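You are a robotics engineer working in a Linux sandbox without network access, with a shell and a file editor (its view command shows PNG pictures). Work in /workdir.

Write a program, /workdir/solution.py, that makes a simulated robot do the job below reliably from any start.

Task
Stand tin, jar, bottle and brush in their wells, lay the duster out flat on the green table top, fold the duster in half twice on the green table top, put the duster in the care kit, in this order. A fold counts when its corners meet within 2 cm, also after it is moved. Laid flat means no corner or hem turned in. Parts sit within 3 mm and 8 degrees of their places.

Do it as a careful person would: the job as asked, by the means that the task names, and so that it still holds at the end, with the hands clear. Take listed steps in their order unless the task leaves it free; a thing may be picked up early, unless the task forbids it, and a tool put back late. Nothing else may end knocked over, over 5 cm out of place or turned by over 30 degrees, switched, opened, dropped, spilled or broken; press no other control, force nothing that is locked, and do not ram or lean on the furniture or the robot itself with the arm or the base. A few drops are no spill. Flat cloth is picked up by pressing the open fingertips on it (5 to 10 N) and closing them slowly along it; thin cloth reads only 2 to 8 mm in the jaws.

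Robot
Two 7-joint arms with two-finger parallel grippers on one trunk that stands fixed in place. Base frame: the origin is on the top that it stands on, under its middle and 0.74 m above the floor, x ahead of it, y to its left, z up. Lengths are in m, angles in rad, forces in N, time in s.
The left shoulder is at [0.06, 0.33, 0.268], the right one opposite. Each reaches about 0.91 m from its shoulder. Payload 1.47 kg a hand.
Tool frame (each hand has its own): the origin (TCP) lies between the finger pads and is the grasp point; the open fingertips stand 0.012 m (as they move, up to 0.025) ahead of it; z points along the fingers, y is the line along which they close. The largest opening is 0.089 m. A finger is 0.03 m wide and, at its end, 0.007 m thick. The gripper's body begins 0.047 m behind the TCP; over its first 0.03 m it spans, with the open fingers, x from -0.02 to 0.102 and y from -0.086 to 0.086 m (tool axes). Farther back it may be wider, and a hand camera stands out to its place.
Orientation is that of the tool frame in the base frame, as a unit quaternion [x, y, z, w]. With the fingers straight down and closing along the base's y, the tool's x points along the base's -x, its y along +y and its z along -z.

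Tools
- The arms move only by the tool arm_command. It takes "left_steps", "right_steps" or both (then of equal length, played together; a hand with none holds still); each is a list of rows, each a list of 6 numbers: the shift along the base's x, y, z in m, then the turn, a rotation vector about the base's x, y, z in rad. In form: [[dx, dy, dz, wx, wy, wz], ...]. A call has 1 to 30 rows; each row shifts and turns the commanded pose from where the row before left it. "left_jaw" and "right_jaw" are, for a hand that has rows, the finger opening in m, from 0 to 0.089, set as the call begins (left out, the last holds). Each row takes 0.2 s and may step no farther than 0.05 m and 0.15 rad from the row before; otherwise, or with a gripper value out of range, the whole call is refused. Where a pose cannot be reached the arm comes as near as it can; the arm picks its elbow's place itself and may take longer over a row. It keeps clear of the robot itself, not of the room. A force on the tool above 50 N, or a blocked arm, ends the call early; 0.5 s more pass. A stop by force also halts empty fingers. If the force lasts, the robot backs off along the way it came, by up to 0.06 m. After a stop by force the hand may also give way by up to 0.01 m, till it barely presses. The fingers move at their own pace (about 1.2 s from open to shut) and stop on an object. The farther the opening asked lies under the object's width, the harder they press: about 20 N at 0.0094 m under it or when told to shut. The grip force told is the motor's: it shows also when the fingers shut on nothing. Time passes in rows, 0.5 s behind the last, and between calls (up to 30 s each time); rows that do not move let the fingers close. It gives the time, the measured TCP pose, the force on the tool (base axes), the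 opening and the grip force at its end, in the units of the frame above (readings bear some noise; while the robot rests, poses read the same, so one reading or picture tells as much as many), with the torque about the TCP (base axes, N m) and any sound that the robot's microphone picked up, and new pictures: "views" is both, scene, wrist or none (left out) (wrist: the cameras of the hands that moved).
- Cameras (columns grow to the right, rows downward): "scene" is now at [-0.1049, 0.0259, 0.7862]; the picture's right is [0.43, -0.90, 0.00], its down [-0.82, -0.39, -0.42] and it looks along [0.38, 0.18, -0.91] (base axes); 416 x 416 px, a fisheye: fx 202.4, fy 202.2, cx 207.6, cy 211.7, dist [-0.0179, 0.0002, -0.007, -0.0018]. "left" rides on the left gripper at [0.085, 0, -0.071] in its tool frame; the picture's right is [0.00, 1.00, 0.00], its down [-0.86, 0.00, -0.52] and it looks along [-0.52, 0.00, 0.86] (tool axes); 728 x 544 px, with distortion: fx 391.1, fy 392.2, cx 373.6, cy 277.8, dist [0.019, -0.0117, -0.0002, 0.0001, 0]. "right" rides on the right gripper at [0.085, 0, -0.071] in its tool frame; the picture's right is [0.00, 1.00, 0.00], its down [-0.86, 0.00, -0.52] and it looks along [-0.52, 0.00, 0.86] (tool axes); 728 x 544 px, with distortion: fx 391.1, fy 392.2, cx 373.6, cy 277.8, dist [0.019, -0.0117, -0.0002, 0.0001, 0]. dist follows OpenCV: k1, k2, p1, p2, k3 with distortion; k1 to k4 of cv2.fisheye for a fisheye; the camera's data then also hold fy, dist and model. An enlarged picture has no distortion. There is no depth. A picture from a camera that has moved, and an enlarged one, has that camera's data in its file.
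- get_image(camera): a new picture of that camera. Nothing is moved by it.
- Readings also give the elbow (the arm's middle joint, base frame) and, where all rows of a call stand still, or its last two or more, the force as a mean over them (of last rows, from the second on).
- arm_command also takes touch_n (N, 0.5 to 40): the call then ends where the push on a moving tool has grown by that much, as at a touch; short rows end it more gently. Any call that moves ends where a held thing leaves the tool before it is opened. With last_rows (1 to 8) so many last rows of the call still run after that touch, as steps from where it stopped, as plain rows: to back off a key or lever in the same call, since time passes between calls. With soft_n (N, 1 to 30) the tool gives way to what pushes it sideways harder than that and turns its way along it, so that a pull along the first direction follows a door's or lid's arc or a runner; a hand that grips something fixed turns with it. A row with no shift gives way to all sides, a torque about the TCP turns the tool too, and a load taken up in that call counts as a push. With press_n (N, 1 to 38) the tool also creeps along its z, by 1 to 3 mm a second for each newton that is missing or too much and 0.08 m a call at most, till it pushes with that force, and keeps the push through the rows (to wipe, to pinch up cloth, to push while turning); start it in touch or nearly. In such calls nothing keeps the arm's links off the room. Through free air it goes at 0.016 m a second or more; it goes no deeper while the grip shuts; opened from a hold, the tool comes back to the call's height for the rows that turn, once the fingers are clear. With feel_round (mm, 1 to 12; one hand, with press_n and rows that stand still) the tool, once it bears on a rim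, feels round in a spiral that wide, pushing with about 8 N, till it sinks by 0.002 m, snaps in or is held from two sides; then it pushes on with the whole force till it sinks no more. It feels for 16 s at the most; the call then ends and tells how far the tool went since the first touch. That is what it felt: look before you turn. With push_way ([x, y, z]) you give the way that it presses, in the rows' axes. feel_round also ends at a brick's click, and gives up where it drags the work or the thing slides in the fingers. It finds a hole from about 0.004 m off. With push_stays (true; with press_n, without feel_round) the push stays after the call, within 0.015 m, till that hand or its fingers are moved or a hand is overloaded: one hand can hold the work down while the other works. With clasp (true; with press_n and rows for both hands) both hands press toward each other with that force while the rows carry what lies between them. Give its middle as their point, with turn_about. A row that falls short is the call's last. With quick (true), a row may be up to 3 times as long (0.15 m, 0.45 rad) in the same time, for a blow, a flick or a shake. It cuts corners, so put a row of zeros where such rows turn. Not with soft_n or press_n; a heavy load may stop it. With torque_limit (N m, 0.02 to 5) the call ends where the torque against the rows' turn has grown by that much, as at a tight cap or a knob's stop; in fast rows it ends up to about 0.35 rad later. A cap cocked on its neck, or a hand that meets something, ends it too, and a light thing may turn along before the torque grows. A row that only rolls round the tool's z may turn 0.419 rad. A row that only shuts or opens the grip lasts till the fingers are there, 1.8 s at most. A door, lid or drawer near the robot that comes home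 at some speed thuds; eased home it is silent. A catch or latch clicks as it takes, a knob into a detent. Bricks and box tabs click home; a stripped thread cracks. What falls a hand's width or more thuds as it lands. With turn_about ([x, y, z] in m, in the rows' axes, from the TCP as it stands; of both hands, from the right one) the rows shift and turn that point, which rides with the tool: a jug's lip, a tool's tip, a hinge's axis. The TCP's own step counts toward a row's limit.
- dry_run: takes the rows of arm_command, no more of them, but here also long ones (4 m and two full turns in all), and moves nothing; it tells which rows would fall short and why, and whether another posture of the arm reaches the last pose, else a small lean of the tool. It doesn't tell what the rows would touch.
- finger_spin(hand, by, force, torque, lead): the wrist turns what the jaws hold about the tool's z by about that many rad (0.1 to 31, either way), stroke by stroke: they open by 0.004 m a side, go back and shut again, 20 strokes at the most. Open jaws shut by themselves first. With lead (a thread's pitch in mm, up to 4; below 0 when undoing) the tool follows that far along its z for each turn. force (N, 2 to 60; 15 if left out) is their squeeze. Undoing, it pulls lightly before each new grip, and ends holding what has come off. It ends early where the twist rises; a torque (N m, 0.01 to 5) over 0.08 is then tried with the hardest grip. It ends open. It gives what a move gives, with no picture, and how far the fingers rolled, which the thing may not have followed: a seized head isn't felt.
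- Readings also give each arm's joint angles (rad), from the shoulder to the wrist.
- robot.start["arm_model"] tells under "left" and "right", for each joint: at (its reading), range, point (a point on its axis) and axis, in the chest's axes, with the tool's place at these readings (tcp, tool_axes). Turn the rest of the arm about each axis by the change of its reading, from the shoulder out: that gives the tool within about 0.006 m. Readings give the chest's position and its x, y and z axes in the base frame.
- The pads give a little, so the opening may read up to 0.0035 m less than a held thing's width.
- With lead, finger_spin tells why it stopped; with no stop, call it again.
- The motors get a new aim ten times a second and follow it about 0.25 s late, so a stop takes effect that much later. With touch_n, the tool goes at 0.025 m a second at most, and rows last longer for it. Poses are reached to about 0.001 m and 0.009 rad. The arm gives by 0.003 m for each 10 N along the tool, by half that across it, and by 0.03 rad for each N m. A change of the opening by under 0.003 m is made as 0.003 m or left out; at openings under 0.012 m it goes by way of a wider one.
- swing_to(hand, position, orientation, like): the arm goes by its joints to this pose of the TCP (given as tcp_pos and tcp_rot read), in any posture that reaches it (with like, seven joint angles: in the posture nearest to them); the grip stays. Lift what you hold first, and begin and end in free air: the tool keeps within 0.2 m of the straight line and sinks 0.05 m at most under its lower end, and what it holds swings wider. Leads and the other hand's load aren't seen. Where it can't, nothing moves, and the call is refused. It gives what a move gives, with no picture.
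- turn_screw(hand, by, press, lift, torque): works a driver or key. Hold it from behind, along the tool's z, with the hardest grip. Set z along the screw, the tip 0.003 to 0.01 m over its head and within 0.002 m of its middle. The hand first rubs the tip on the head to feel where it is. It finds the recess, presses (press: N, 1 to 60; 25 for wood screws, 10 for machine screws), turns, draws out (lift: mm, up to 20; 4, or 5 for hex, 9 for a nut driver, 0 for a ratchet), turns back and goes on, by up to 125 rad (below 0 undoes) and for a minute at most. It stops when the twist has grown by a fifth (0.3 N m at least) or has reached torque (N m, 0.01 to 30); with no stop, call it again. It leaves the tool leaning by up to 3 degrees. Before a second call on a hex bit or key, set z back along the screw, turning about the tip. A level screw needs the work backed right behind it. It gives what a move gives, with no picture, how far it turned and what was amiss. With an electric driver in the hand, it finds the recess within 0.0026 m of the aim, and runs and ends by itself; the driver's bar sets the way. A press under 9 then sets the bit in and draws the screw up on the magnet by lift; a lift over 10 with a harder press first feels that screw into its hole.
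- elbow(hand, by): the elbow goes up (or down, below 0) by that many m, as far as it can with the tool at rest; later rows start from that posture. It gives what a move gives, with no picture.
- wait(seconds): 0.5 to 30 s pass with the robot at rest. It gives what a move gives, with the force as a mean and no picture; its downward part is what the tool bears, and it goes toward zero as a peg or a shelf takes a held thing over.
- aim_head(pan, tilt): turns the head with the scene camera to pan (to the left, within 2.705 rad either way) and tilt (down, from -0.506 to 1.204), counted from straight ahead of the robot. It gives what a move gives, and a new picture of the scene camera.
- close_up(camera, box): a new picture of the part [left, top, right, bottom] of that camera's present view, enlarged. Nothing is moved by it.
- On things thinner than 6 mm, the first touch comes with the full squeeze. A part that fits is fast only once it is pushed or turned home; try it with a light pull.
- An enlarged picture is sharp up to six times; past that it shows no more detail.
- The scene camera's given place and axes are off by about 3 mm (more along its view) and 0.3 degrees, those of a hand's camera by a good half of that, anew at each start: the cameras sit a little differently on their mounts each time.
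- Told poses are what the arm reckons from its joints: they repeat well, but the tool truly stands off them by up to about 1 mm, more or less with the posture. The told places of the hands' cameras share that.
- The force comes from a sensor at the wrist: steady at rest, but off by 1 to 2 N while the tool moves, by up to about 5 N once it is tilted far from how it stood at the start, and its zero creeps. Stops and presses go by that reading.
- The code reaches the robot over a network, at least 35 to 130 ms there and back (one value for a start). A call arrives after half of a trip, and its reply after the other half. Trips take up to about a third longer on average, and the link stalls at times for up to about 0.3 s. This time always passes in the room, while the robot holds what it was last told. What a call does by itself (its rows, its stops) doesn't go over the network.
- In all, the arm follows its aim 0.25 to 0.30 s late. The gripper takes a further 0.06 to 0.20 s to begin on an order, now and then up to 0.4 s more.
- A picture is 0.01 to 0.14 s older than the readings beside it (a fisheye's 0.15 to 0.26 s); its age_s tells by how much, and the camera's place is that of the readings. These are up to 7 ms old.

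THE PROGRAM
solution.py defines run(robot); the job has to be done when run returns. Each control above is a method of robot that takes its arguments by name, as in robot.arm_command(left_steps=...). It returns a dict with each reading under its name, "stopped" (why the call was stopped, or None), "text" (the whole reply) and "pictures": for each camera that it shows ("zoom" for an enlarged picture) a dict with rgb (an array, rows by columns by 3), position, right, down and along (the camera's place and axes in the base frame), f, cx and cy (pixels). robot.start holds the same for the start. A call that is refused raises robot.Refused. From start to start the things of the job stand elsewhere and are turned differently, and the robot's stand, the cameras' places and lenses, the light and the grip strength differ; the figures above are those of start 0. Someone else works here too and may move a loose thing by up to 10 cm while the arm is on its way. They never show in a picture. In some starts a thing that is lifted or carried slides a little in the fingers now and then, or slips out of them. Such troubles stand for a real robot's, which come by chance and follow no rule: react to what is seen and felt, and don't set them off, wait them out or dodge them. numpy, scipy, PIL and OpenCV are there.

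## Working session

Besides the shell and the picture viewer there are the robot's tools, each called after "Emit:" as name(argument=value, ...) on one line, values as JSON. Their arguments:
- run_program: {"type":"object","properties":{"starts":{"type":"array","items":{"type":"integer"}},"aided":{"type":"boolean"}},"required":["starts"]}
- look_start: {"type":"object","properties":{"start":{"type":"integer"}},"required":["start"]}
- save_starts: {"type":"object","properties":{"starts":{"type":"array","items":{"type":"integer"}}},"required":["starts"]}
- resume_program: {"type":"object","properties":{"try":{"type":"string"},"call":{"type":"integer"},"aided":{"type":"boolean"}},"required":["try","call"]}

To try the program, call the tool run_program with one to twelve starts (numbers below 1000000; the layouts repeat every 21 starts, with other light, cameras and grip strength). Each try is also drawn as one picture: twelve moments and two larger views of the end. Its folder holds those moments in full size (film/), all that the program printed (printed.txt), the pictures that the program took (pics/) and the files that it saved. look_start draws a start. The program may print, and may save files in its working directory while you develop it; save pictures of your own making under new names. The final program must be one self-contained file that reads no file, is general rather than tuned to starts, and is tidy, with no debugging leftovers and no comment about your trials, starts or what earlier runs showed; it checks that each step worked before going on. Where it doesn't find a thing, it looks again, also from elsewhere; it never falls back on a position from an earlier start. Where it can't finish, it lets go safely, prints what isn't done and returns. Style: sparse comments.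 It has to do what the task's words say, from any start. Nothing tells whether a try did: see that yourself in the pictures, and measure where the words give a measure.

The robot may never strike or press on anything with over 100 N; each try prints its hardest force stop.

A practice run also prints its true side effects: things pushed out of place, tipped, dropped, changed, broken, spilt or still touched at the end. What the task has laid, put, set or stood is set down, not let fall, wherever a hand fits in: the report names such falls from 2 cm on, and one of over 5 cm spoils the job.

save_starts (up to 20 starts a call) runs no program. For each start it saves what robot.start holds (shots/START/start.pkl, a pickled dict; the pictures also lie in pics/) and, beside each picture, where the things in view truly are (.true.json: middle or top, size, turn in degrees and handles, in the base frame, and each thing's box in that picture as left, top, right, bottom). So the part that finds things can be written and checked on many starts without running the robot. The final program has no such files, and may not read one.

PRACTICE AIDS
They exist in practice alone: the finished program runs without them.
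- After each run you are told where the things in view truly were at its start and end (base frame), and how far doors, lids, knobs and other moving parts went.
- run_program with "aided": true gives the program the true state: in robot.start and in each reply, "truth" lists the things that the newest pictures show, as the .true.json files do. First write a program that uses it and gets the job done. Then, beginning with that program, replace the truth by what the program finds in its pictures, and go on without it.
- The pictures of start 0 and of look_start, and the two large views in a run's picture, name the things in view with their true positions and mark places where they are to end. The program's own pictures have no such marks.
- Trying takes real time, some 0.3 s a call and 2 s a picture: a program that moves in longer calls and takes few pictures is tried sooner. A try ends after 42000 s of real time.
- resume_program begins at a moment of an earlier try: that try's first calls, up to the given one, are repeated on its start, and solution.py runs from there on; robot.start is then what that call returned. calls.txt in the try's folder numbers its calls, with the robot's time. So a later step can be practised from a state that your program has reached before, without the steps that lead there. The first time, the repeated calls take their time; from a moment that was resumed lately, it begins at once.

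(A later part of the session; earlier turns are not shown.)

```bash
cd /workdir && cat src/50_lookout.py src/55_toppled.py; cat dev/stats_body.py
```

```text
# ---------------------------------------------------------------- finding things

PARKED = {"left": ([0.36, 0.24, 0.33], down(0.0, 0.35)), "right": ([0.33, -0.385, 0.33], down(0.0, 0.35))}
OUTLOOKS = [("right", [0.33, -0.2, 0.42], down(0.0, 0.05)), ("right", [0.37, -0.2, 0.36], down(0.0, 0.55)),
            ("right", [0.27, -0.06, 0.33], down(0.6, 0.1)), ("right", [0.3, -0.36, 0.3], down(-0.2, -0.1)),
            ("left", [0.36, 0.2, 0.38], down(0.0, 0.1)), ("right", [0.45, -0.2, 0.3], down(1.2, 0.3)),
            ("right", [0.4, -0.25, 0.3], down(-1.2, 0.3))]


class Lookout(Rig):
    def __init__(self, robot):
        super().__init__(robot)
        self.poses, self.filled, self.doubted, self.mounts = {}, set(), set(), {}
        self.cloth, self.green = np.zeros((0, 2)), False
        self.chance = np.random.default_rng(0)

    def view(self, reply, camera):
        view = View(reply["pictures"][camera], self.mounts.get(camera, np.zeros(6)), camera)
        return view.behind(np.vstack([self.body(hand) for hand in HANDS] + [TRUNK]))

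    def look(self, camera):
        return self.view(self.call("get_image", camera=camera), camera)

    def close_up(self, view, point):
        half = np.array([64, 48])
        middle = np.clip(view.project(point), half, np.array(view.grey.shape[::-1]) - half - 1).astype(int)
        reply = self.call("close_up", camera=view.camera, box=np.r_[middle - half, middle + half].tolist())
        return View(reply["pictures"]["zoom"], view.mount, view.camera, view.gain)

    def extend_table(self, view):
        grid = plan_grid([0.3, 0.0], 0.8, 0.005)
        self.green = self.green | ndimage.binary_opening(view.sample("table", at(grid, 0.0))[0] > 0.7, iterations=3)
        labels = ndimage.label(ndimage.binary_dilation(self.green, iterations=10))[0] * self.green
        points = grid[self.green & (labels == np.bincount(labels[self.green], minlength=1).argmax())]
        if len(points) > 4000:
            self.table = np.percentile(points, [0.3, 99.7], axis=0).T.ravel()

    def find_edge(self, view):
        """Note where the green ends in a view from above, along the lines that nothing lies on."""
        xs = self.table[1] + np.arange(-0.04, 0.03, 0.0005)
        points = at(np.stack(np.meshgrid(xs, np.arange(-0.15, 0.45, 0.004)), -1), 0.0)
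        (green, seen), cloth = view.sample("table", points), view.sample("orange", points)[0]
        free = (seen.min(1) > 0.99) & (cloth.max(1) < 0.5) & (green[:, :20].min(1) > 0.5) & (green[:, -10:].max(1) < 0.5)
        if free.sum() > 20 and view.eye[0] < self.table[1] - 0.03:
            self.edges.append(np.median(xs[(green[free] > 0.5).sum(1)]))

    def find_table(self):
        self.extend_table(self.view(self.state, "scene"))
        for pan in (0.0, 0.7, -0.7):
            if self.table is None:
                self.extend_table(self.view(self.call("aim_head", pan=pan, tilt=1.15), "scene"))
        if self.table is None:
            raise GiveUp("the green table top is not in sight")

    def table_grid(self, cell):
        x0, x1, y0, y1 = self.table
        return plan_grid([(x0 + x1) / 2, (y0 + y1) / 2], [(x1 - x0) / 2 + 0.02, (y1 - y0) / 2 + 0.02], cell)

    def park(self, hand):
        return self.arrived(hand, *PARKED[hand], 0.02) or self.travel(hand, *PARKED[hand])

    def outlook(self, hand, p, R):
        parked = self.park(other(hand))
        if not self.travel(hand, p, R) or not parked:
            self.park(other(hand))
            self.travel(hand, p, R)
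        return self.look(hand)

    def fit_kit(self, view):
        """The kit's pose as this view has it, or None; the known pose follows."""
        view = view.behind([s for spheres in self.things.values() for s in spheres])

        def guesses():
            if self.kit is not None:
                yield self.kit
            for _, place in match(view, KIT_PATCHES, 0.19, np.arange(90) * np.pi / 45, self.table_grid(0.004)):
                yield place

        best = None, None, 0.0, 0
        for guess in guesses():
            fit = fit_edges(view, lambda eye: kit_edges(eye, self.filled), *upright(guess, guess[2]),
                            [0.01, 0.01, 0.005, 0.005, 0.005, 0.1], (16, 16, 8, 4, 3))
            if fit[2] > best[2] and (fit[2] > 0.6 and fit[3] > 45 or fit[2] > 0.5 and fit[3] > 120):
                best = fit
            if best[2] > 0.8:
                break
        p, R = best[:2]
        if p is None:
            return None
        self.kit = np.r_[p[:2], angle_of(R[:, 0])]
        for item in (item for item in ITEMS if item.name in self.filled):
            self.note(item, upright(placed(item.well, self.kit), self.kit[2], WELL_FLOOR))
        return p, R

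    def calibrate(self, hand, spot):
        """Find how the hand's camera sits on its mount, from views of the kit with the wrist turned."""
        corners, sightings = at(INSERT / 2 + 0.1 * heading(np.arange(4) * np.pi / 2).T, INSERT_TOP), []
        for turn in (0.0, 1.4, -1.4):
            if self.travel(hand, at(spot, 0.19), down(self.arms[hand].bearing(spot) + turn)):
                view = self.look(hand)
                kit = self.fit_kit(view)
                if kit:
                    sightings.append((view, (corners @ kit[1].T + kit[0] - view.eye) @ view.axes))

        def misses(x):
            seen = [view.eye + (x[:3] + c @ turned(x[3:6]).T) @ view.axes.T for view, c in sightings]
            return np.r_[(np.array(seen) - placed(corners, x[6:])).ravel() / 0.0004, x[:6] / 0.003]

        if sightings:
            fit = least_squares(misses, np.r_[np.zeros(6), self.kit])
            print('mount', (fit.x[:6] * 1000).round(1), len(sightings), np.abs(fit.fun[:-6]).max())
            if np.abs(fit.fun[:-6]).max() < 7:
                self.mounts[hand], self.kit = fit.x[:6], fit.x[6:]

    def note(self, item, pose):
        self.poses[item.name], self.things[item.name] = pose, item.spheres(*pose)

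    def forget(self, item):
        self.poses.pop(item.name, None)
        self.things.pop(item.name, None)

    def find(self, view, item, grid):
        """Where the item stands upright in this view, on the table or in the kit; None if it is not seen."""
        best, pose = 0.0, None
        known = self.poses.get(item.name)
        places = match(view, item.patches, 0.06, item.yaws, grid, count=4)
        for score, place in places + ([(0.5, np.r_[known[0][:2], angle_of(known[1][:, 0])])] if known else []):
            if score < 0.2 or place[0] < 0.0:
                continue
            base = 0.0
            if self.kit is not None and box(KIT_HALF)(local(place[:2], self.kit)):
                base = WELL_FLOOR if box(INSERT_HALF, INSERT)(local(place[:2], self.kit)) else TRAY_FLOOR
            ray = at(place, item.height) - view.eye
            guess = upright(place[:2] + ray[:2] * base / ray[2], place[2], base)
            p, R, share, count = fit_edges(view, item.edges, *guess, [0.005, 0.005, 0.003, 0.005, 0.005, 0.1], (10, 5, 3))
            if share > 0.6 and count >= 24 and share + 0.3 * score > best:
                best, pose = share + 0.3 * score, upright(p, angle_of(R[:, 0]), base)
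        return pose

    def survey(self, wanted):
        """Look over the table till the kit and the wanted items are found."""
        missing = {item.name for item in wanted} | {"kit"}
        for number, outlook in enumerate(OUTLOOKS):
            view = self.outlook(*outlook)
            self.extend_table(view)
            if "kit" in missing and self.fit_kit(view):
                missing.remove("kit")
            for item in ITEMS:
                if item.name not in self.filled and (number == 0 or item.name in missing):
                    pose = self.find(view, item, self.table_grid(0.002))
                    if pose:
                        self.note(item, pose)
                        missing.discard(item.name)
            if number == 0:
                grid = self.table_grid(0.01)
                orange = view.sample("orange", at(grid, 0.015))[0] > 0.5
                self.cloth = grid[orange & ndimage.binary_dilation(ndimage.binary_erosion(orange, iterations=2), iterations=6)]
            if not missing:
                break
        return missing


LEAST_COVER = 0.00022


class Search:
    """Finds an item however it lies, by how well its coloured surface covers several views."""

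    def __init__(self, rig, item, views):
        feet = [np.r_[at(spot, 0.01), 0.075] for spot in [arm.shoulder for arm in rig.arms.values()] + [TRUNK[0]]]
        self.hidden = [s for name, spheres in rig.things.items() if name != item.name for s in spheres] + feet
        self.rig, self.item = rig, item
        self.sights = [self.contrasts(view) for view in views]
        self.pose = self.best()

    def contrasts(self, view):
        """For each of the item's colours: above zero where it stands out, below zero where table, kit or cloth show instead."""
        def hull(points):
            outline = cv2.convexHull(view.project(placed(points, self.rig.kit)).clip(-3000, 3000).astype(np.int32))
            return cv2.fillConvexPoly(np.zeros_like(view.clear), outline, 1.0)

        view = view.behind(self.hidden)
        rim, tray = (rounded_box(half, 0.005, 0.0, 0.03)[0][:, :2] for half in (KIT_HALF + 0.003, TRAY_HALF - 0.004))
        kit = hull(np.vstack([at(rim, 0.0), at(rim, KIT_TOP)]))
        walls = kit - hull(at(tray + TRAY, TRAY_FLOOR)) * hull(at(tray + TRAY, KIT_TOP))
        cloth = ndimage.uniform_filter(view.colour("orange") * view.colour("not amber"), int(0.05 * view.focal[0] / view.eye[2]))
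        places = {"table": 1.0, "warm": cloth > 0.12, "cream": kit, "well": kit, "leather": walls}
        usual = np.max([where * view.colour(name) for name, where in places.items()], 0)
        return view, {colour: (view.colour(colour) - usual) * view.clear for colour, _, _ in self.item.skin}

    def read(self, view, image, points):
        """The image's values at those points that are seen against the table."""
        ground = view.eye + (points - view.eye) * view.eye[2] / (view.eye[2] - points[..., 2:])
        inside = ((ground[..., :2] > self.rig.table[::2]) & (ground[..., :2] < self.rig.table[1::2])).all(-1)
        return view.pixels(image, view.project(points)) * (inside & (points[..., 0] > 0.05))

    def cover(self, middles, turns, sights):
        """For each pose, the area that agrees less the area that does not, as a mean over the views."""
        total, lowest = 0.0, 1.0
        for colour, points, areas in self.item.skin:
            world, normals = (points - self.item.middle) @ turns.transpose(0, 2, 1) + middles[:, None], areas @ turns.transpose(0, 2, 1)
            lowest = np.minimum(lowest, world[..., 2].min(1))
            # Bare metal mirrors the table unless it faces up.
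            normals *= (colour != "metal") | (unit(normals)[..., 2:] > 0.4)
            for view, maps in sights:
                shown = (normals @ unit(view.eye - middles)[..., None])[..., 0]
                values = np.zeros(shown.shape)
                values[shown > 0] = self.read(view, maps[colour], world[shown > 0])
                total += (shown * values).sum(1)
        return total / len(sights) + 0.1 * np.minimum(lowest, 0)

    def climb(self, middles, turns, spreads):
        """The best middle and turn that random steps reach from any of these, and its cover."""
        rows = np.arange(len(middles))
        for spread in spreads:
            steps = self.rig.chance.normal(0, spread, (len(rows), 14, 6)) * np.linspace(0, 1, 14)[:, None]
            middles = middles[:, None] + steps[..., :3]
            turns = Rotation.from_rotvec(40 * steps[..., 3:].reshape(-1, 3)).as_matrix().reshape(-1, 14, 3, 3) @ turns[:, None]
            covers = self.cover(middles.reshape(-1, 3), turns.reshape(-1, 3, 3), self.sights).reshape(-1, 14)
            middles, turns = middles[rows, covers.argmax(1)], turns[rows, covers.argmax(1)]
        best = covers.max(1).argmax()
        return middles[[best]], turns[[best]], covers.max()

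    def refine(self, middle, turn):
        return self.climb(middle.repeat(4, 0), turn.repeat(4, 0), np.geomspace(0.003, 0.0005, 20))

    def best(self):
        grid = self.rig.table_grid(0.004)
        heat = sum(self.read(view, np.max(list(maps.values()), 0), at(grid, 0.025)) for view, maps in self.sights)
        heat = ndimage.gaussian_filter(heat, 3)
        peaks = heat == ndimage.maximum_filter(heat, 11)
        spots = grid[peaks][np.argsort(-heat[peaks])[:4]]
        middles = at(spots, 0.025)[:, None] + self.rig.chance.normal(0, 0.007, (len(spots), 800, 3))
        turns = Rotation.from_quat(self.rig.chance.normal(size=(800, 4))).as_matrix()
        keep = np.array([np.argsort(-self.cover(some, turns, self.sights))[:24] for some in middles])
        middles, turns = np.vstack([some[k] for some, k in zip(middles, keep)]), turns[keep.ravel()]
        middle, turn, cover = self.refine(*self.climb(middles, turns, np.geomspace(0.012, 0.002, 12))[:2])
        return (middle[0] - turn[0] @ self.item.middle, turn[0]) if cover > LEAST_COVER else None

    def confirm(self, view):
        """By how much a near view moves the item, or None if that does not show it there."""
        before, near = self.pose[0] + self.pose[1] @ self.item.middle, [self.contrasts(view)]
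        self.sights += 3 * near
        middle, turn, _ = self.refine(before[None], self.pose[1][None])
        print('err confirm', ((middle[0] - before) * 1000).round(1), self.cover(middle, turn, near) * 1e6)
        return at(middle[0] - before, 0.0) if self.cover(middle, turn, near) > LEAST_COVER and norm(middle - before) < 0.008 else None


import traceback
LIMIT=4000
_run=run
def run(robot):
    robot=Spy(robot); t0=time.time(); G=globals(); R={}
    def truth(g,label):
        try: rep(g,label)
        except Exception: print(label); note(label)
    def checked(rig,size,fill,hands,play):
        nears=[tips(rig,hand)[:2] for hand in hands]; o=measure(rig,0.25+size[1]/2)
        label='strip' if size[1]>0.2 else 'tray' if fill<0.85 else 'packet'
        C=corners(robot); D=cdist(C,C); true=min(max(D[0,1],D[2,3]),max(D[0,3],D[1,2])) if label=='strip' else D.max()
        ok=not ((o.size()-size>play+np.array([0.002,0.008])).any() or o.area<fill*np.prod(size)); S=[]; n=robot.n
        for near in nears:
            try: S.append(corner_spread(rig,o,near))
            except Retry as e: S.append(0.099)
        T=[cdist(P,P).max() for P in (C[np.argsort(cdist([near],C[:,:2])[0])[:2 if label=='strip' else 4]] for near in nears)]
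        ok=ok and max(S)<=play
        print('CHECK',label,'n=',n,'excess',((o.size()-size)*1000).round(),'fill',round(o.area/np.prod(size),2),'spread',mm(S),'true',mm(T),ok,round(time.time()-t0))
        LOG[-1].update(stage=label,size=size,nears=nears,spreads=S); robot.truth=[LOG[-1]['truth']]; truth(rig,label+'+-'[not ok])
        if not ok and true>0.022: raise Spoilt("the duster's corners do not meet")
        if label=='tray' and time.time()-t0<LIMIT-1900: raise Spoilt('once more')
        return o
    G['check_fold']=checked
    l0=flatten
    def flat(rig,*a,**k):
        R['g']=rig; robot.tag='cloth'; print('flatten n=',robot.n,round(time.time()-t0))
        if time.time()-t0>LIMIT-600: raise GiveUp('time')
        o=l0(rig,*a,**k); LOG[-1]['stage']='flat'; save(); print('FLAT n=',robot.n,round(time.time()-t0)); return o
    G['flatten']=flat
    a0=lay_anew
    def anew(rig,*a):
        if time.time()-t0>LIMIT: raise GiveUp('time')
        return a0(rig,*a)
    G['lay_anew']=anew
    def tell(name):
        f=G[name]
        def told(*a,**k):
            print(name,'n=',robot.n); note(name[:4]); return f(*a,**k)
        G[name]=told
    for name in ('wipe_hem','bend_back','square_up','fold','pack','fetch','check_wells','mend'): tell(name)
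    s0=seated
    def sat(rig,item,view):
        ok=s0(rig,item,view); print('seated',item.name,ok); return ok
    G['seated']=sat
    try: _run(robot); print('END',round(time.time()-t0))
    except Exception: print('CRASH',traceback.format_exc()[-900:].replace('\n',' '))
```

```bash
cd /workdir && cat src/60_items.py
```

```text
# ---------------------------------------------------------------- standing the items in their wells

ROOMY = np.array([0.32, -0.04])


def grasp_pose(item, pose, yaw, pitch):
    R = down(yaw, pitch)
    tip = pose[0] + max(item.tip - 0.004 * abs(pitch), 0.016) * UP
    return tip - tip_length(item.width) * R[:, 2], R


def hover_over(item, grasp):
    return grasp[0] + max(0.075, item.height + 0.005) * UP, grasp[1]


def hidden(rig, item, grasp):
    """Whether another thing stands between the hand's camera and the item."""
    sight_line = beads((grasp[0] + grasp[1] @ LENS, rig.poses[item.name][0] + item.height * UP, 0.012, 8))
    return any(gap(sight_line, spheres) < 0 for name, spheres in rig.things.items() if name != item.name)


def grasps(rig, item, hand, pitch):
    """Ways (yaw, opening) to take the item at this pitch, the roomiest first."""
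    pose, found = rig.poses[item.name], []
    bearing = rig.arms[hand].bearing(pose[0])
    yaws = bearing + np.arange(-7, 8) * 0.3 if item.round else angle_of(pose[1][:, 0]) + np.array([0, np.pi])
    for yaw, spare in itertools.product(yaws, (0.022, 0.012)):
        grasp = grasp_pose(item, pose, yaw, pitch)
        for q in rig.postures(hand, *grasp, item.width + spare, ignore=item.name):
            if rig.trace(hand, q, line(grasp, hover_over(item, grasp)), item.width + spare, ignore=item.name):
                room = min(rig.room(hand, q, item.width + spare + 0.01, ignore=item.name), 0.004)
                cost = 0.001 * abs(wrap(yaw - bearing)) + 0.008 * hidden(rig, item, grasp) + rig.chance.uniform(0, 0.001)
                found.append((room + 0.5 * spare - cost, yaw, item.width + spare))
                break
    return [way[1:] for way in sorted(found, reverse=True)]


def follow_item(rig, item, hand, pose):
    p, R, share, _ = fit_edges(rig.look(hand), item.edges, *pose, [0.004, 0.004, 0.004, 0.005, 0.005, 0.05])
    return (p, R) if share > 0.45 else None


def take(rig, item, hand, yaw, pitch, jaw):
    """Close the fingers on the item; gives its pose in the tool's frame."""
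    def reachable(q):
        return rig.trace(hand, q, line(hover, grasp), jaw, ignore=item.name) is not None

    grasp = grasp_pose(item, rig.poses[item.name], yaw, pitch)
    hover = hover_over(item, grasp)
    if not rig.travel(hand, *hover, jaw, reachable):
        return None
    before, view = rig.poses[item.name], rig.look(hand)
    pose = rig.find(view, item, plan_grid(before[0][:2], 0.15, 0.002))
    if pose is None:
        raise Retry(f"the {item.name} is not where it was")
    turn = 0.0 if item.round else wrap(2 * (angle_of(pose[1][:, 0]) - yaw)) / 2
    if norm(pose[0] - before[0]) > 0.015 or abs(turn) > 0.2:
        raise Retry(f"the {item.name} has moved")
    rig.note(item, pose)
    grasp = grasp_pose(item, pose, yaw + turn, pitch)
    over = grasp[0] + (item.height - item.tip + 0.02) * UP
    rig.move(hand, over, grasp[1])
    stopped = rig.move(hand, *grasp, step=0.005, touch_n=5)["stopped"]
    if not stopped and not rig.arrived(hand, *grasp, 0.003):
        rig.move(hand, *hover, step=0.02)
        return None
    seen = follow_item(rig, item, hand, pose) or (hidden(rig, item, grasp) or item.name in rig.doubted) and pose
    if stopped or not seen or abs((seen[0] - rig.pose(hand)[0]) @ grasp[1][:, 1]) > 0.007:
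        rig.doubted.add(item.name)
        rig.move(hand, *hover, step=0.02)
        raise Retry(f"the {item.name} is not between the fingers")
    rig.set_jaws({hand: item.width - 0.01})
    if not holds(rig, item, hand):
        let_go(rig, item, hand, 0.02)
        raise Retry(f"the {item.name} is not gripped squarely")
    seen = follow_item(rig, item, hand, seen) or seen
    rig.forget(item)
    return compose(inverse(rig.pose(hand)), seen)


def holds(rig, item, hand):
    return -0.004 < rig.opening(hand) - item.width < 0.002 and rig.state[hand + "_finger_force"] > 5


def let_go(rig, item, hand, spare):
    rig.set_jaws({hand: min(0.089, max(item.width, rig.opening(hand)) + spare)})
    rig.shift(hand, (item.height - item.tip + 0.004) * UP, step=0.008)
    rig.shift(hand, max(0.135 - rig.pose(hand)[0][2], 0.03) * UP)


def obstacles(rig, item):
    cloth = np.c_[at(rig.cloth, 0.03), np.full(len(rig.cloth), 0.02)]
    return np.vstack([s for name, s in rig.things.items() if name != item.name] + [TRUNK, cloth])


def carry_path(rig, item, hand, grip, goal):
    """A low way for the held item to a tool pose where it stands; the way ends above that pose."""
    start, q, others = rig.pose(hand), rig.joints(hand), obstacles(rig, item)
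    foot, goal_foot = compose(start, grip)[0], compose(goal, grip)[0]
    ahead = at(goal[0] - start[0], 0.0)
    aside, opening = np.cross(UP, unit(ahead)), item.width + 0.004
    bends = [(0.5, 0.0)] + [(t, s * d) for d in (0.05, 0.1, 0.15) for t in (0.5, 0.85, 0.15, 1.15) for s in (-1, 1)]
    for height, long_way, (t, shift) in itertools.product((0.006, 0.038, 0.048, 0.064, 0.108), (False, True), bends):
        rise, end = start[0] + max(height - foot[2], 0) * UP, goal[0] + (height - goal_foot[2]) * UP
        level = line((rise, start[1]), (end, goal[1]), step=0.02, turn=0.1, long_way=long_way)
        level = line((rise, start[1]), (end, goal[1]), step=(norm(ahead) + 1e-3) / (len(level) + 14 * abs(shift) / 0.15),
                     turn=0.1, long_way=long_way)
        s = np.arange(1, len(level) + 1) / len(level)
        bend = (shift * aside + (t - 0.5) * ahead * (shift != 0)) * (4 * s * (1 - s))[:, None]
        level = [(p + b, R) for (p, R), b in zip(level, bend)]
        loads = [item.spheres(*compose(pose, grip)) for pose in level]
        if all(gap(load, others) > 0.005 and rig.ground(load + [0, 0, 0, 0.01]).max() < height - 0.003 for load in loads):
            path = line(start, (rise, start[1]), step=0.012) + level
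            postures = rig.trace(hand, q, path, opening, ignore=item.name)
            if postures and rig.trace(hand, postures[-1], line(level[-1], goal, step=0.02), opening, ignore=item.name):
                return path
    return None


def well_poses(rig, item, grip, hand):
    """Tool poses that stand the held item in its well, the roomiest first."""
    found, well = [], placed(item.well, rig.kit)
    tool = inverse(grip)
    for quarter in range(0, 4, 1 if item.round else 2):
        yaw = rig.kit[2] + quarter * np.pi / 2
        if item.round:
            yaw -= angle_of(perp(tool[1][:2, 1]))
        goal = compose(upright(well, yaw, WELL_FLOOR), tool)
        for q in rig.postures(hand, *goal, item.width + 0.004, ignore=item.name):
            fingers = hand_spheres(*goal, item.width + 0.004)
            room = min([gap(fingers, s) for name, s in rig.things.items() if name != item.name] + [0.012])
            across = abs(goal[1][:2, 1] @ heading(rig.kit[2]))
            turn = abs(wrap(angle_of(goal[1][:, 0]) - rig.arms[hand].bearing(well)))
            found.append((room + 0.01 * across * (item.name == "tin") - 0.001 * turn, goal))
            break
    return [goal for _, goal in sorted(found, key=lambda entry: -entry[0])]


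def free_poses(rig, item, grip, hand, near):
    """Tool poses that stand the held item on a free spot where the right hand can take it from above."""
    spots = rig.table_grid(0.02).reshape(-1, 2)
    x0, x1, y0, y1 = rig.table
    room = np.minimum(cdist(spots, obstacles(rig, item)[:, :2]).min(1), (np.abs(local(spots, rig.kit)) - KIT_HALF).max(1) + 0.01)
    reach = np.linalg.norm(spots - rig.arms["right"].shoulder[:2], axis=1)
    usable = (room > 0.045) & (reach > 0.25) & (reach < 0.5) & (spots[:, 0] > 0.13) & (spots[:, 0] < x1 - 0.05) \
        & (spots[:, 1] > y0 + 0.05)
    cost = np.linalg.norm(spots - near[:2], axis=1) - 6 * np.minimum(room, 0.08)
    arm, tool = rig.arms[hand], inverse(grip)
    for spot in spots[usable][np.argsort(cost[usable])][:72:6]:
        for offset in (0.0, 0.6, -0.6, 1.2, -1.2, 1.8, -1.8):
            goal = compose(upright(spot, arm.bearing(spot) + offset - angle_of(-perp(-tool[1][:2, 1]))), tool)
            if next(rig.postures(hand, *goal, item.width + 0.016, ignore=item.name), None) is not None:
                yield goal


def carry(rig, item, hand, grip, goals):
    for goal in goals:
        path = carry_path(rig, item, hand, grip, goal)
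        if path:
            rig.glide({hand: path})
            if not holds(rig, item, hand):
                rig.move(hand, at(rig.pose(hand)[0], 0.15), step=0.02)
                raise Retry(f"the {item.name} slipped from the fingers")
            return rig.arrived(hand, *path[-1])
    return False


def set_down(rig, item, hand, grip):
    rig.shift(hand, -(compose(rig.pose(hand), grip)[0][2] + 0.008) * UP, step=0.003, touch_n=3)
    let_go(rig, item, hand, 0.014)


def sight(rig, item, hand, grip):
    """From one picture, the kit's pose and the held item's pose in the tool's frame, where it may have slid."""
    view, tool = rig.look(hand), rig.pose(hand)
    fit = fit_edges(view, item.edges, *compose(tool, grip), [0.001, 0.0004, 0.001, 0.004, 0.02, 0.002], (5, 3, 2), tool[1])
    if fit[2] < 0.8:
        for tilt, drop, aside in itertools.product((0.0, 0.15, -0.15), (0.0, 0.007), (0.0, 0.007, -0.007)):
            guess = compose(tool, compose((np.array([aside, 0, drop]), turned([0, tilt, 0])), grip))
            wide = fit_edges(view, item.edges, *guess, [0.005, 0.0005, 0.005, 0.004, 0.1, 0.002], (16, 8, 4, 2), tool[1])
            if wide[2] > fit[2] + 0.1 and wide[3] > fit[3]:
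                fit = wide
    if fit[2] > 0.5:
        grip = compose(inverse(tool), fit[:2])
    print('   share', round(fit[2], 2), fit[3], (grip[0] * 1000).round(1), 'err ')
    rig.things[item.name] = item.spheres(*compose(tool, grip))
    kit = rig.fit_kit(view)
    rig.forget(item)
    return kit, grip


def insert(rig, item, hand, grip):
    """Line the held item up with its well by sight and lower it in. False if the kit is not under the hand."""
    for nudge in [np.zeros(2)] * 2 + [0.0008 * heading(a) for a in (1.6, 4.7, 0, 3.1)]:
        for height in (0.033, 0.029, 0.027, 0.027, 0.027):
            kit, grip = sight(rig, item, hand, grip)
            if not holds(rig, item, hand):
                raise Retry(f"the {item.name} slipped from the fingers")
            if kit is None:
                return False
            foot, R = compose(inverse(kit), compose(rig.pose(hand), grip))
            print(item.name, 'err', ((foot - at(item.well, 0)) * 1000).round(2), 'lean', round(lean(R), 4), round(angle_of(R[:, 0]), 3))
            if norm(foot[:2] - item.well) > 0.012:
                return False
            yaw = angle_of(R[:, 0]) if item.round else np.pi * round(angle_of(R[:, 0]) / np.pi)
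            aim = compose(compose(kit, upright(item.well + nudge, yaw, height)), inverse(grip))
            if height < 0.028 and foot[2] < 0.03 and norm(foot[:2] - item.well - nudge) < 0.0005 and lean(R) < 0.015:
                break
            rig.move(hand, *aim, step=0.004)
        top = rig.pose(hand)[0][2]
        rig.move(hand, aim[0] - (height - WELL_FLOOR + 0.004) * UP, aim[1], step=0.002, touch_n=4)
        depth = compose(inverse(kit), compose(rig.pose(hand), grip))[0][2]
        print('depth', round(depth, 4), rig.force(hand))
        if depth < WELL_FLOOR + 0.0025:
            return True
        rig.move(hand, at(rig.pose(hand)[0], top + 0.007), step=0.004)
    return False


def seated(rig, item, view):
    """Whether this view shows the item down in its well, rather than on top of the insert."""
    def edges(eye):
        return [edge for edge in item.edges(eye) if (edge.points[:, 2] > INSERT_TOP - WELL_FLOOR).all()]

    rig.filled.add(item.name)
    rig.note(item, upright(placed(item.well, rig.kit), rig.kit[2], WELL_FLOOR))
    kit = rig.fit_kit(view)
    play = 0.0007 if kit else 0.002
    low, high = (fit_edges(view, edges, *compose(kit or upright(rig.kit, rig.kit[2]), upright(item.well, 0.0, z)),
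                           [play, play, play, 0.01, 0.01, 0.02], (6, 4, 3)) for z in (WELL_FLOOR, INSERT_TOP))
    if low[2] > max(0.5, high[2]) and lean(low[1]) < 0.08:
        return True
    rig.filled.remove(item.name)
    return False


def pick(rig, item):
    for hand, pitches in (("right", (0.0, -0.15, -0.3, -0.45, -0.6, 0.2)), ("left", (0.0, 0.25, -0.25, 0.5))):
        if hand == "left":
            rig.park("right")
        for pitch in pitches:
            for yaw, jaw in grasps(rig, item, hand, pitch)[:3]:
                taken = take(rig, item, hand, yaw, pitch, jaw)
                if taken:
                    print('took', item.name, hand, round(yaw, 2), pitch, round(jaw, 3))
                    return hand, pitch, taken
    raise Retry(f"no way to take the {item.name}")


def turning_grasps(item, pose, quarters):
    """Ways (item, its pose, tool pose) to take a toppled item and turn it till it is so many quarter turns from upright.
    The item is given in the frame that is upright then, and with its width between the fingers."""
    roll, tip = angle_of(perp(pose[1][2, :2])), turned([quarters * np.pi / 2, 0, 0])
    R, height = turned((roll if item.round else np.pi * round(roll / np.pi)) * UP) @ tip, (item.height, item.width)[quarters % 2]
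    change = item.middle - height / 2 * R[:, 2], R
    pose, found = compose(pose, change), []
    for turn, pitch in itertools.product(np.arange(0, 6.2, np.pi / (8 if item.round else 2)), np.arange(-0.6, 1.1, 0.2)):
        across, held = pose[1] @ at(heading(turn), 0.0), copy.copy(item)
        held.width, held.beads = item.length if abs(np.cos(turn)) > 0.5 else item.width, item.spheres(*inverse(change))
        yaw = angle_of(perp(across[:2]))
        R = turned(-across[2] * at(heading(yaw), 0.0)) @ down(yaw, pitch)
        last = np.arctan2(pose[1][:, 2] @ R[:, 0], -pose[1][:, 2] @ R[:, 2])
        if abs(across[2]) < 0.35 and -0.8 < last < 1.4:
            tips = pose[0] + np.clip(height / 2 + 0.007 * abs(last), 0.018, 0.038) * pose[1][:, 2] + 0.008 * R[:, 2]
            tips[2] = max(tips[2], 0.004 + 0.015 * abs(R[2, 0]))
            cost = 3 * abs(across[2]) + sum(v * v * (1 if v > 0 else 3) for v in (pitch, last))
            found.append((cost, held, pose, (tips - tip_length(held.width) * R[:, 2], R)))
    return [way[1:] for way in sorted(found, key=lambda way: way[0])]


def turning_path(rig, item, hand, q, start, grip):
    """A way from a tool pose that lifts the held item and turns it upright over a free spot, or None."""
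    others = obstacles(rig, item)
    for goal in free_poses(rig, item, grip, hand, (start[0][:2] + ROOMY) / 2):
        for rise, long_way in itertools.product((0.022, 0.046), (False, True)):
            top = start[0] + rise * UP, start[1]
            turn = line(top, (goal[0] + rise * UP, goal[1]), step=0.02, turn=0.1, long_way=long_way)
            load = np.vstack([item.spheres(*compose(pose, grip)) for pose in turn])
            if gap(load, others) > 0.004 and (load[:, 2] - load[:, 3] - rig.ground(load)).min() > 0.007:
                path = line(start, top, step=0.01) + turn
                if rig.trace(hand, q, path + line(path[-1], goal, step=0.02), item.width + 0.004, ignore=item.name):
                    return path
    return None


def turn_up(rig, item, hand, pose, grasp, search):
    """Take a toppled item with the tool at this pose and stand it up. False if the hand cannot."""
    def suits(q):
        postures = rig.trace(hand, q, line(hover, grasp, step=0.01), jaw, ignore=item.name)
        return bool(postures and rig.trace(hand, postures[-1], path, item.width + 0.004, ignore=item.name))

    jaw, hover, grip = min(item.width + 0.018, 0.089), (grasp[0] + 0.075 * UP, grasp[1]), compose(inverse(grasp), pose)
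    posture = next(rig.postures(hand, *grasp, jaw, ignore=item.name), None)
    path = posture is not None and turning_path(rig, item, hand, posture, grasp, grip)
    if not path or not rig.travel(hand, *hover, jaw, suits):
        return False
    shift = search.confirm(rig.look(hand))
    if shift is None:
        raise Retry(f"the {item.name} has moved")
    rig.move(hand, grasp[0] + shift + 0.05 * UP)
    if rig.move(hand, grasp[0] + shift, step=0.005, touch_n=4)["stopped"]:
        rig.shift(hand, 0.0015 * UP)
    if rig.pose(hand)[0][2] < grasp[0][2] + 0.007:
        rig.set_jaws({hand: item.width - 0.01})
    rig.forget(item)
    if holds(rig, item, hand):
        rig.glide({hand: path})
    if not holds(rig, item, hand):
        let_go(rig, item, hand, 0.014)
        raise Retry(f"the {item.name} is not between the fingers")
    set_down(rig, item, hand, grip)
    return True


def mend(rig, item):
    """Look for the item however it lies, and stand it up if it has toppled. False if it had not."""
    search = Search(rig, item, [rig.outlook(*outlook) for outlook in OUTLOOKS])
    if search.pose is None:
        raise Retry(f"the {item.name} is not in sight")
    rig.note(item, search.pose)
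    print('err search', (search.pose[0] * 1000).round(), search.pose[1][:, 2].round(2))
    if search.pose[1][2, 2] > 0.97:
        return False
    for quarters, hand in itertools.product(range(3), HANDS[::-1]):
        rig.park(other(hand))
        if any(turn_up(rig, held, hand, pose, grasp, search) for held, pose, grasp in turning_grasps(item, search.pose, quarters)):
            return True
    raise Retry(f"no way to stand the {item.name} up")


def stand_once(rig, item, wary):
    missing = rig.survey([item])
    if "kit" in missing:
        raise Retry("the kit is not in sight")
    if (missing or wary) and mend(rig, item):
        return False
    if norm(local(rig.poses[item.name][0], rig.kit) - item.well) < 0.006:
        over = placed(item.well + [0.03, 0], rig.kit)
        if seated(rig, item, rig.outlook("right", at(over, 0.17), down(rig.arms["right"].bearing(over)))):
            return True
    if "right" not in rig.mounts:
        rig.calibrate("right", placed(INSERT / 2, rig.kit))
    hand, pitch, grip = pick(rig, item)
    try:
        for _ in range(3 if hand == "right" and abs(pitch) < 0.25 else 0):
            if not carry(rig, item, hand, grip, well_poses(rig, item, grip, hand)):
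                break
            if insert(rig, item, hand, grip):
                let_go(rig, item, hand, 0.004)
                return seated(rig, item, rig.look(hand))
    finally:
        if holds(rig, item, hand):
            carry(rig, item, hand, grip, free_poses(rig, item, grip, hand, rig.pose(hand)[0]))
            set_down(rig, item, hand, grip)
    return False


def stand(rig, item):
    for attempt in range(16):
        try:
            if rig.eased(0.005 * (attempt > 3), stand_once, rig, item, attempt > 0 and attempt % 2 == 0):
                return
        except Retry as trouble:
            print(trouble)
    raise GiveUp(f"the {item.name} is not in its well")
```

```bash
cd /workdir && cat dev/smoke.py dev/k7.py dev/zs.py dev/zm.py dev/wp.py dev/sub.py; cat dev/watch.py | head -120
```

```text
import sys; sys.path.insert(0,'/workdir/dev')
import harness,pickle,glob,time,os,collections,numpy as np
src=open('/workdir/dev/fake.py').read().replace('from fit1 import *','')
harness.load(globals()); exec(src)
def outline_of(e):
    if 'mask' in e:
        o,shape=e['grid']; G=np.stack(np.meshgrid(*[np.arange(n)*CELL for n in shape],indexing='ij'),-1)+o
        return Outline(G,np.unpackbits(e['mask'])[:shape[0]*shape[1]].reshape(shape).astype(bool))
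    G=plan_grid(e['rim'].mean(0),0.3,CELL); m=np.zeros(G.shape[:2],np.uint8)
    cv2.fillPoly(m,[((e['rim']-G[0,0])/CELL).round().astype(np.int32)[:,::-1]],1); return Outline(G,m>0)
def square(c,yaw,half=SIDE/2+0.002):
    G=plan_grid(c,0.25,CELL); return Outline(G,box(half)(local(G,np.r_[c,yaw])))
class Kin2(Kin):
    def out(s):
        r=super().out()
        for h in HANDS: r.update({h+'_opening':max(s.o[h],0.0015),h+'_finger_force':20,h+'_contact_force':[0,0,0]})
        return r
def kin2(i):
    g0=rig_for(i); g=Lookout(Kin2(i)); g.table,g.kit,g.things=g0.table,g0.kit,g0.things; g.table[2]=pickle.load(open('/workdir/viz/tables.pkl','rb'))[i][2]; g.berth=0.008; g.look=lambda cam:None; return g
def logs(pat): return [(int(d.split('start')[-1])%21,e) for d in sorted(glob.glob('/workdir/runs/'+pat)) if glob.glob(d+'/log.pkl') for e in pickle.load(open(d+'/log.pkl','rb'))]
def terms(g,hand,q,opening,partner):
    arm=g.arms[hand]; upper,lower,tool=arm.spheres(q,opening); moving=np.vstack([upper[5:],lower,tool]); things=list(g.things.values())
    T=dict(wall=g.table[3]-0.005-(moving[:,1]+moving[:,3]).max(),trunk=gap(moving,TRUNK)-0.015,utrunk=gap(upper[5:],TRUNK)-0.032,partner=gap(moving,partner)-0.01,
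      arms=gap(lower,partner[:ARM_BEADS])-0.018,elbows=min(gap(upper[11:],partner),gap(moving,partner[11:15]))-0.044,tool_arm=gap(tool,partner[:ARM_BEADS])-0.03,arm_tool=gap(moving[:-len(tool)],partner[ARM_BEADS:])-0.03,self=gap(np.vstack([lower[3:],tool]),upper[:9])-0.01,
      slack=(arm.slack(q)-0.04)/10,far=g.table[1]+0.19-(tool[:,0]+tool[:,3]).max(),things=gap(tool,np.vstack(things))-0.004 if things else 1,lthings=gap(lower,np.vstack(things))-0.02 if things else 1,rear=(moving[:,0]-moving[:,3]).min()+ELBOW_ROOM[hand],
      ground=(tool[:,2]-tool[:,3]*0.9-g.ground(tool)).min()+0.002,low=(lower[:,2]-lower[:,3]-g.ground(lower)).min()-0.006)
    k=min(T,key=T.get); return k,round(float(T[k]),3)
def why(g,stops,q=None,opening=0.01,start=None):
    q=dict(q or {h:g.joints(h) for h in HANDS}); paths=together(start or {h:g.aims[h] for h in stops[0]},*stops); worst=(1,)
    for n,poses in enumerate(zip(*paths.values())):
        for h,pose in zip(paths,poses):
            q[h]=g.arms[h].advance(q[h],*pose)
            if q[h] is None: return ('unreachable',h,n,pose[0].round(3),worst)
        for h in paths:
            k,v=terms(g,h,q[h],opening,g.body(other(h),q[other(h)],opening)); worst=min(worst,(v,k,h,n,tuple(paths[h][n][0].round(3).tolist()),q[h].round(1).tolist() if k=='slack' else ''))
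    return worst
def hem(o,n): return sorted(o.corners,key=lambda c:-c.point@np.array(n))[:2]
def why1(g,e):
    out=[]; arm=g.arms[e.hand]
    for q in g.postures(e.hand,*e.poses[0],e.jaw,NOBODY):
        sw=arm.swivel(q); res='ok'
        for k in range(1,len(e.poses)):
            for pose in line(e.poses[k-1],e.poses[k]):
                q=arm.advance(q,*pose)
                if q is None: res=f'unreach@{k}'; break
                n,v=terms(g,e.hand,q,e.jaw if k<3 else 0.01,NOBODY)
                if v<0: res=f'{n}@{k}'+(str(np.argmin(np.minimum(q-arm.limits[:,0],arm.limits[:,1]-q))) if n=='slack' else ''); break
                if e.hand=='left' and not(abs(q[1])>0.25 and q[3]<2.84+0.4*np.clip(abs(q[1])-0.3,0,0.3)): res=f'q@{k}{q[[0,1,3]].round(1)}'; break
            if res!='ok': break
        out.append(f'{sw:.1f}:{res}')
    return ' '.join(out[:3])
def rect(c,yaw,half):
    G=plan_grid(c,0.25,CELL); return Outline(G,box(half)(local(G,np.r_[c,yaw])))
if __name__=='__main__':
    L=iter([e for i,e in logs('049_start4')][:8]+[logs('058_start4')[1][1]])
    def overlook(rig,*a):
        o=outline_of(next(L)); print('look',round(o.area/SIDE**2,2),(o.shortfalls()*1000).round()); return o
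    t=time.time()
    try: flatten(kin2(4))
    except StopIteration: print('end')
    print(time.time()-t)
exec(open('/workdir/dev/smoke.py').read().split("if __name__")[0])
side=0.289
def check_unmoved(*a): pass
def press(*a,**k): pass
_cp=make_room
def make_room(g,paths):
    n=len(g.robot.log); ok=_cp(g,paths)
    if len(g.robot.log)>n: print('elbow',end=' ')
    if not ok: print('WHY',why(g,[dict(zip(paths,p)) for p in zip(*paths.values())],opening=g.opening(list(paths)[0])))
    return ok
for i in map(int,sys.argv[1:]):
    t=time.time(); g=kin2(i); g.edges=[0.5485 if i in (1,8,17,19) else 0.5985]; half=[0,0]
    _slide=globals().setdefault('slide0',slide)
    def slide(rig,A,B):
        global cur
        ok=_slide(rig,A,B); c=placed(local(cur[:2],A),B); cur=np.r_[c,cur[2]+(B[2]-A[2])*0.965]; return ok
    def overlook(rig,*a):
        view_from_above(rig,np.clip(cur[:2],[0.3,-0.32],[0.5,0.25]),a[0]); return rect(cur[:2],cur[2],np.array(half))
    try:
        cur=np.array([0.4,lane(g),0.05]); half=[side/2,side/2]; fold(g,Piece(g,overlook(g,0.4),0.0,(side,side))); print(i,'F1',end=' ')
        cur=np.r_[g.cloth[0],0]; half=[side/4,side/2]; fold(g,Piece(g,overlook(g,0.4),-np.pi/2,(side,side/2))); print('F2',end=' ')
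        cur=np.r_[g.cloth[0],0]; half=[side/4,side/4]; pack(g,Piece(g,overlook(g,0.32),-np.pi/2,(side/2,side/2))); print('packed',end=' ')
    except Retry as e: print(i,e,end=' ')
    print(''.join(g.robot.log).count('m'),''.join(g.robot.log).count('S'),round(time.time()-t),flush=True)
exec(open('/workdir/dev/zm.py').read().split("\nif __name__")[0])
for d,e,p in cases('140*'):
    C=np.array(e['truth']['own_corners']); o=outline_of(e); o.view=View(rec(d+'/'+e['pic'])[0])
    class R: kit=e['kit']; close_up=Lookout.close_up; call=lambda s,*a,**k:{'pictures':{'zoom':p}}
    print(d[-3:],e['stage'],pairs(C),round(corner_spread(R(),o,C[:,:2].mean(0))*1000))
exec(open('/workdir/dev/smoke.py').read().split("if __name__")[0])
from harness import rec
def cases(pat='1[4-9]*',stages=('packet','tray')):
    for f in sorted(glob.glob(f'/workdir/runs/{pat}/rec/*_zoom.png')):
        d=f.split('/rec')[0]; n=int(f.split('/')[-1].split('_')[0]); L=[e for e in pickle.load(open(d+'/log.pkl','rb')) if n-4<=e['n']<n and e.get('stage') in stages]
        if L: yield d,L[-1],rec(f)[0]
def pairs(C): return round(cdist(C[:,:2],C[:,:2]).max()*1000),round(cdist(C,C).max()*1000)
if __name__=='__main__':
    T=[]
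    for d,e,p in cases(sys.argv[1]+'*'):
        C=np.array(e['truth']['own_corners']); v=View(p); g=plan_grid(np.median(C[:,:2],0),0.036,0.0002); z=0.004+0.005*(e['stage']=='tray')
        im=v.pixels(p['rgb'],v.project(at(g,z))).copy()
        for c in C:
            q=v.eye+(c-v.eye)*(z-v.eye[2])/(c[2]-v.eye[2]); cv2.circle(im,tuple(((q[:2]-g[0,0])/0.0002)[::-1].round().astype(int).tolist()),4,(0,0,255),1)
        im=np.ascontiguousarray(im[::-1,::-1]); cv2.putText(im,f"{d[-3:]} {e['stage']} {pairs(C)} z{(C[:,2]*1000).round().astype(int).tolist()}",(3,14),0,0.45,(255,255,255),1); T.append(im)
    T+=[T[0]*0]*(-len(T)%5)
    cv2.imwrite('/workdir/viz/m.png',np.vstack([np.hstack(T[i:i+5]) for i in range(0,len(T),5)])[...,::-1])
exec(open('/workdir/dev/smoke.py').read().split("if __name__")[0])
from harness import rec
T=[]
for d in sorted(glob.glob('/workdir/runs/14[01]_*')):
    L=pickle.load(open(d+'/log.pkl','rb')) if os.path.exists(d+'/log.pkl') else []
    for a,b in zip(L,L[1:]):
        if 'wipe' in a['note'] and b['area']<a['area']-0.015*SIDE**2:
            for e in (a,b):
                p=rec(d+'/'+e['pic'])[0]; v=View(p); g=plan_grid(outline_of(e).centre,0.19,0.0017)
                im=np.ascontiguousarray(v.pixels(p['rgb'],v.project(at(g,0.003)))[::-1,::-1]); cv2.putText(im,f"{d[-3:]} {e['n']} {e['area']/SIDE**2:.2f}",(3,12),0,0.4,(255,255,255),1)
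                for k,c in enumerate(e['truth']['own_corners']): cv2.putText(im,str(k),tuple(((g[-1,-1]-c[:2])/0.0017)[::-1].astype(int).tolist()),0,0.35,(0,0,255),1)
                T.append(im)
T+=[T[0]*0]*(-len(T)%8)
cv2.imwrite('/workdir/viz/m.png',np.vstack([np.hstack(T[i:i+8]) for i in range(0,len(T),8)])[...,::-1])
def sub(f,a,b):
    f=f if f.startswith('/') else '/workdir/'+f
    s=open(f).read(); assert s.count(a)==1,(f,a,s.count(a)); open(f,'w').write(s.replace(a,b))
def between(f,a,b,new):
    f='/workdir/'+f; s=open(f).read(); i=s.index(a); k=s.index(b,i) if b else len(s); open(f,'w').write(s[:i]+new+s[k:])
# wraps the cloth steps to log what they saw and chose
import pickle, os
harness.quiet(globals())
LOG=[]
def sides_of(quad): return np.linalg.norm(np.roll(quad,-1,0)-quad,axis=1)
def _truth(rig):
    try: return rig.robot.thing('duster')
    except Exception: return None
def _wrap():
    G=globals(); o0=G['overlook']
    def overlook(rig,*a,**k):
        o=o0(rig,*a,**k); t=_truth(rig); cam=[c for c in rig.state['pictures']][0]
        LOG.append(dict(kit=rig.kit,table=rig.table,mask=np.packbits(o.mask),grid=(o.grid[0,0],o.mask.shape),pic=f'rec/{rig.robot.n:03d}_{cam}.png',n=rig.robot.n,rim=o.rim,area=o.area,corners=[(c.point,c.inward,c.quality) for c in o.corners],truth=t,marks=[],note=''))
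        print(f'look n={rig.robot.n} area {o.area/SIDE**2:.3f} sides',(sides_of(o.quad())*1000).round().astype(int),t and t['lies_open'],((o.shortfalls()*1000).round(),(o.widths().min(1)*1000).round(),(o.widths().max(1)*1000).round()) if o.area>0.9*SIDE**2 else ''); save(); return o
    G['overlook']=overlook
    p0=G['pinch']
    def pinch(rig,slides,force,*a,**k):
        if LOG: LOG[-1]['marks']+=[(h,tips(rig,h)[:2]) for h in slides]
        r=p0(rig,slides,force,*a,**k); print('pinched n=',rig.robot.n,[rig.opening(h) for h in slides]); note(' '.join(f'{h[0]}{rig.opening(h)*1000:.1f}'+'w'*(rig.state[h+'_finger_force']<12) for h in slides)); return r
    G['pinch']=pinch
    d0=G['spread']
    def spread(rig,*a):
        ok=d0(rig,*a)
        if not ok: note('x')
        return ok
    G['spread']=spread
    t0=G['tighten']
    def tighten(rig,*a):
        s=t0(rig,*a); note(f's{s*1000:.0f}'); return s
    G['tighten']=tighten
_p=print
def print(*a):
    _p(*a)
    if a[0]=='lay': note(('F' if a[1]>0 else 'N')+('=' if a[1]==a[2] else 'f')+a[4])
    elif a[0]=='span': note('W'*bool(a[2])+'!'*(min(v[0] for v in a[3])<0.0004))
    elif isinstance(a[0],Retry): note('['+str(a[0])[4:16]+']')
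def note(s):
    if LOG: LOG[-1]['note']+=' '+s; save()
def save(): pickle.dump(LOG,open('log.pkl','wb'))
_wrap()
def start(robot):
    robot=harness.Spy(robot); g=Lookout(robot); return robot,g
def resumed(robot):
    """A rig for a resumed try, with the items in their wells."""
    import json
    robot,g=start(robot); robot.tag='cloth'; i=int(os.getcwd().split('start')[-1])%21
    f=pickle.load(open(f'/workdir/shots/{i}/start.pkl','rb')); st=g.state; g.state=f; g.find_table(); g.state=st
    T=json.load(open(f'/workdir/shots/{i}/pics/000_scene.true.json')); T=T if isinstance(T,list) else T.get('things',T)
    k=[t for t in T if t['name']=='care kit' and 'centre' in t][0]; g.kit=np.r_[k['centre'][:2],np.radians(k['yaw'])]
    for it in ITEMS: g.filled.add(it.name); g.note(it,upright(placed(it.well,g.kit),g.kit[2],WELL_FLOOR))
    return robot,g
def snap(g,*cams):
    keep=g.state.get('pictures')
    for c in cams: g.call('get_image',camera=c)
    g.state['pictures']=keep
def zoom(g,pt,half=45):
    v=g.look('scene'); u=v.project(np.array(pt)); g.call('close_up',camera='scene',box=[int(u[0]-half),int(u[1]-half),int(u[0]+half),int(u[1]+half)])
def corners(robot): return np.array(robot.thing('duster')['own_corners'])
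def true_pair(o,robot,which):
    C=corners(robot)[:,:2]; k=np.argsort(C[:,0]); k=k[:2] if which=='near' else k[2:] if which=='far' else which
    return [min(o.corners,key=lambda c:norm(c.point-C[i])) for i in k]
def meet(robot):
    C=corners(robot); d=cdist(C,C)*1000
    pairs=min(([d[0,1],d[2,3]],[d[0,3],d[1,2]]),key=max)
    return f'pairs {np.round(pairs).astype(int).tolist()} all {d.max():.0f} top {robot.thing("duster")["top_z"]}'
def check(g,label,h=0.36):
    o=measure(g,h); r=cv2.minAreaRect(o.rim.astype(np.float32))[1]; m=meet(g.robot)
    print(label,'n=',g.robot.n,m,'box',np.round(np.array(r)*1000)); note(m[6:].split(' top')[0].replace(' ','')); return o
def stage(g,label,hands):
    snap(g,'scene'); p=np.mean([tips(g,h) for h in hands],0)
    print(label,np.round(p*1000).astype(int).tolist(),str(np.round((corners(g.robot)-at(p,0))*1000).astype(int).tolist()).replace(' ',''),(sides_of(corners(g.robot))*1000).round(),[round(float(g.aims[h][1][2,0]),2) for h in hands])
def stepwise():
    def hang_and_lay(rig,errands,outline,way,force,reach):
        if not errands or not get_ready(rig,errands): return False
        stage(rig,'over',HANDS); take_up(rig,errands,force,tries=2); stage(rig,'pinch',HANDS); S=stops_of(errands)
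        play(rig,*S[3:-5],step=0.02); stage(rig,'hang',HANDS)
        play(rig,*S[-5:-1],step=0.02)
        rig.cloth=np.mean([tips(rig,h)[:2] for h in HANDS],0)[None]-0.055*way; tip_over(rig,way,reach); return True
    globals()['hang_and_lay']=hang_and_lay
def rel(g,label,pic=False,half=40):
    p=np.mean([tips(g,h) for h in HANDS],0)
    if pic: zoom(g,p*[1,1,0.5]+[-0.02,0,0],half)
    else: snap(g,'scene')
    print(label,np.round(p*1000).astype(int).tolist(),str(np.round((corners(g.robot)-at(p,0))*1000).astype(int).tolist()).replace(' ',''))
def both(g,d,step=0.02,**k):
    play(g,{h:(g.aims[h][0]+d,g.aims[h][1]) for h in HANDS},step=step,**k)
def wzoom(g,hand,pt,half=0.03):
    v=g.look(hand); u=v.project(np.array(pt)); h=half*v.focal[0]/norm(pt-v.eye)
    g.call('close_up',camera=hand,box=[int(max(0,u[0]-h)),int(max(0,u[1]-h)),int(min(727,u[0]+h)),int(min(543,u[1]+h))])
def cs(g,label):
    snap(g,'scene'); C=corners(g.robot); print(label,str(np.round(C*1000).astype(int).tolist()).replace(' ',''),(sides_of(C)*1000).round())
def pair_stops(g,way,path):
    """rigid pair from where it is: (centre xy, z, roll)"""
    mid=np.mean([tips(g,h) for h in HANDS],0); base=g.__dict__.setdefault('base',None) or {h:(g.aims[h][0]-mid,g.aims[h][1]) for h in HANDS}; g.base=base
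    S=[]
    for xy,z,roll in path:
        T=turned(at(roll*perp(way),0.0)); S.append({h:(at(np.array(xy),z)+T@base[h][0],T@base[h][1]) for h in HANDS})
    return S
def withdraw(g,jaw=0.02):
    g.glide({h:[(g.aims[h][0]-d*g.aims[h][1][:,2]+z*UP,g.aims[h][1]) for d,z in ((0,0),(0,0),(0.01,0),(0.02,0),(0.035,0),(0.06,0.01),(0.08,0.03))] for h in HANDS},{h:jaw for h in HANDS})
def wipe_in(g,y,roll=0.55,top=0.17):
    X=g.table[1]; way=np.array([-1.,0]); g.base=None
    S=pair_stops(g,way,[((X+0.015,y),top,roll),((X+0.01,y),0.06,roll),((X-0.05,y),0.03,roll),((X-0.17,y),0.016,roll),((X-0.19,y),0.012,roll)])
    play(g,*S[:2],step=0.02); rel(g,'beyond'); play(g,*S[2:],step=0.02); rel(g,'landed'); withdraw(g); g.cloth=np.array([[X-0.13,y]])
def mm(v): return str(np.round(np.array(v)*1000).astype(int).tolist()).replace(' ','')
def rep(g,label,way=None):
    C=corners(g.robot); D3=cdist(C,C)*1000; D2=cdist(C[:,:2],C[:,:2])*1000
    if D2.max()>150:
        pr=min(([(0,1),(2,3)],[(0,3),(1,2)]),key=lambda p:max(D2[a] for a in p)); s=' '.join(f'{a}{b}:{D2[a,b]:.0f}/{D3[a,b]:.0f}{mm(C[a]-C[b])}' for a,b in pr)
    else: s=f'{D2.max():.0f}/{D3.max():.0f} {mm(C-C.mean(0)*[1,1,0])}'
    print(label,s,'top',g.robot.thing('duster')['top_z']); note(label+' '+s.split(' [')[0][:30]); return C
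def seen(g,label,h=0.33):
    o=measure(g,h); rep(g,label+mm(o.size())); return o
```

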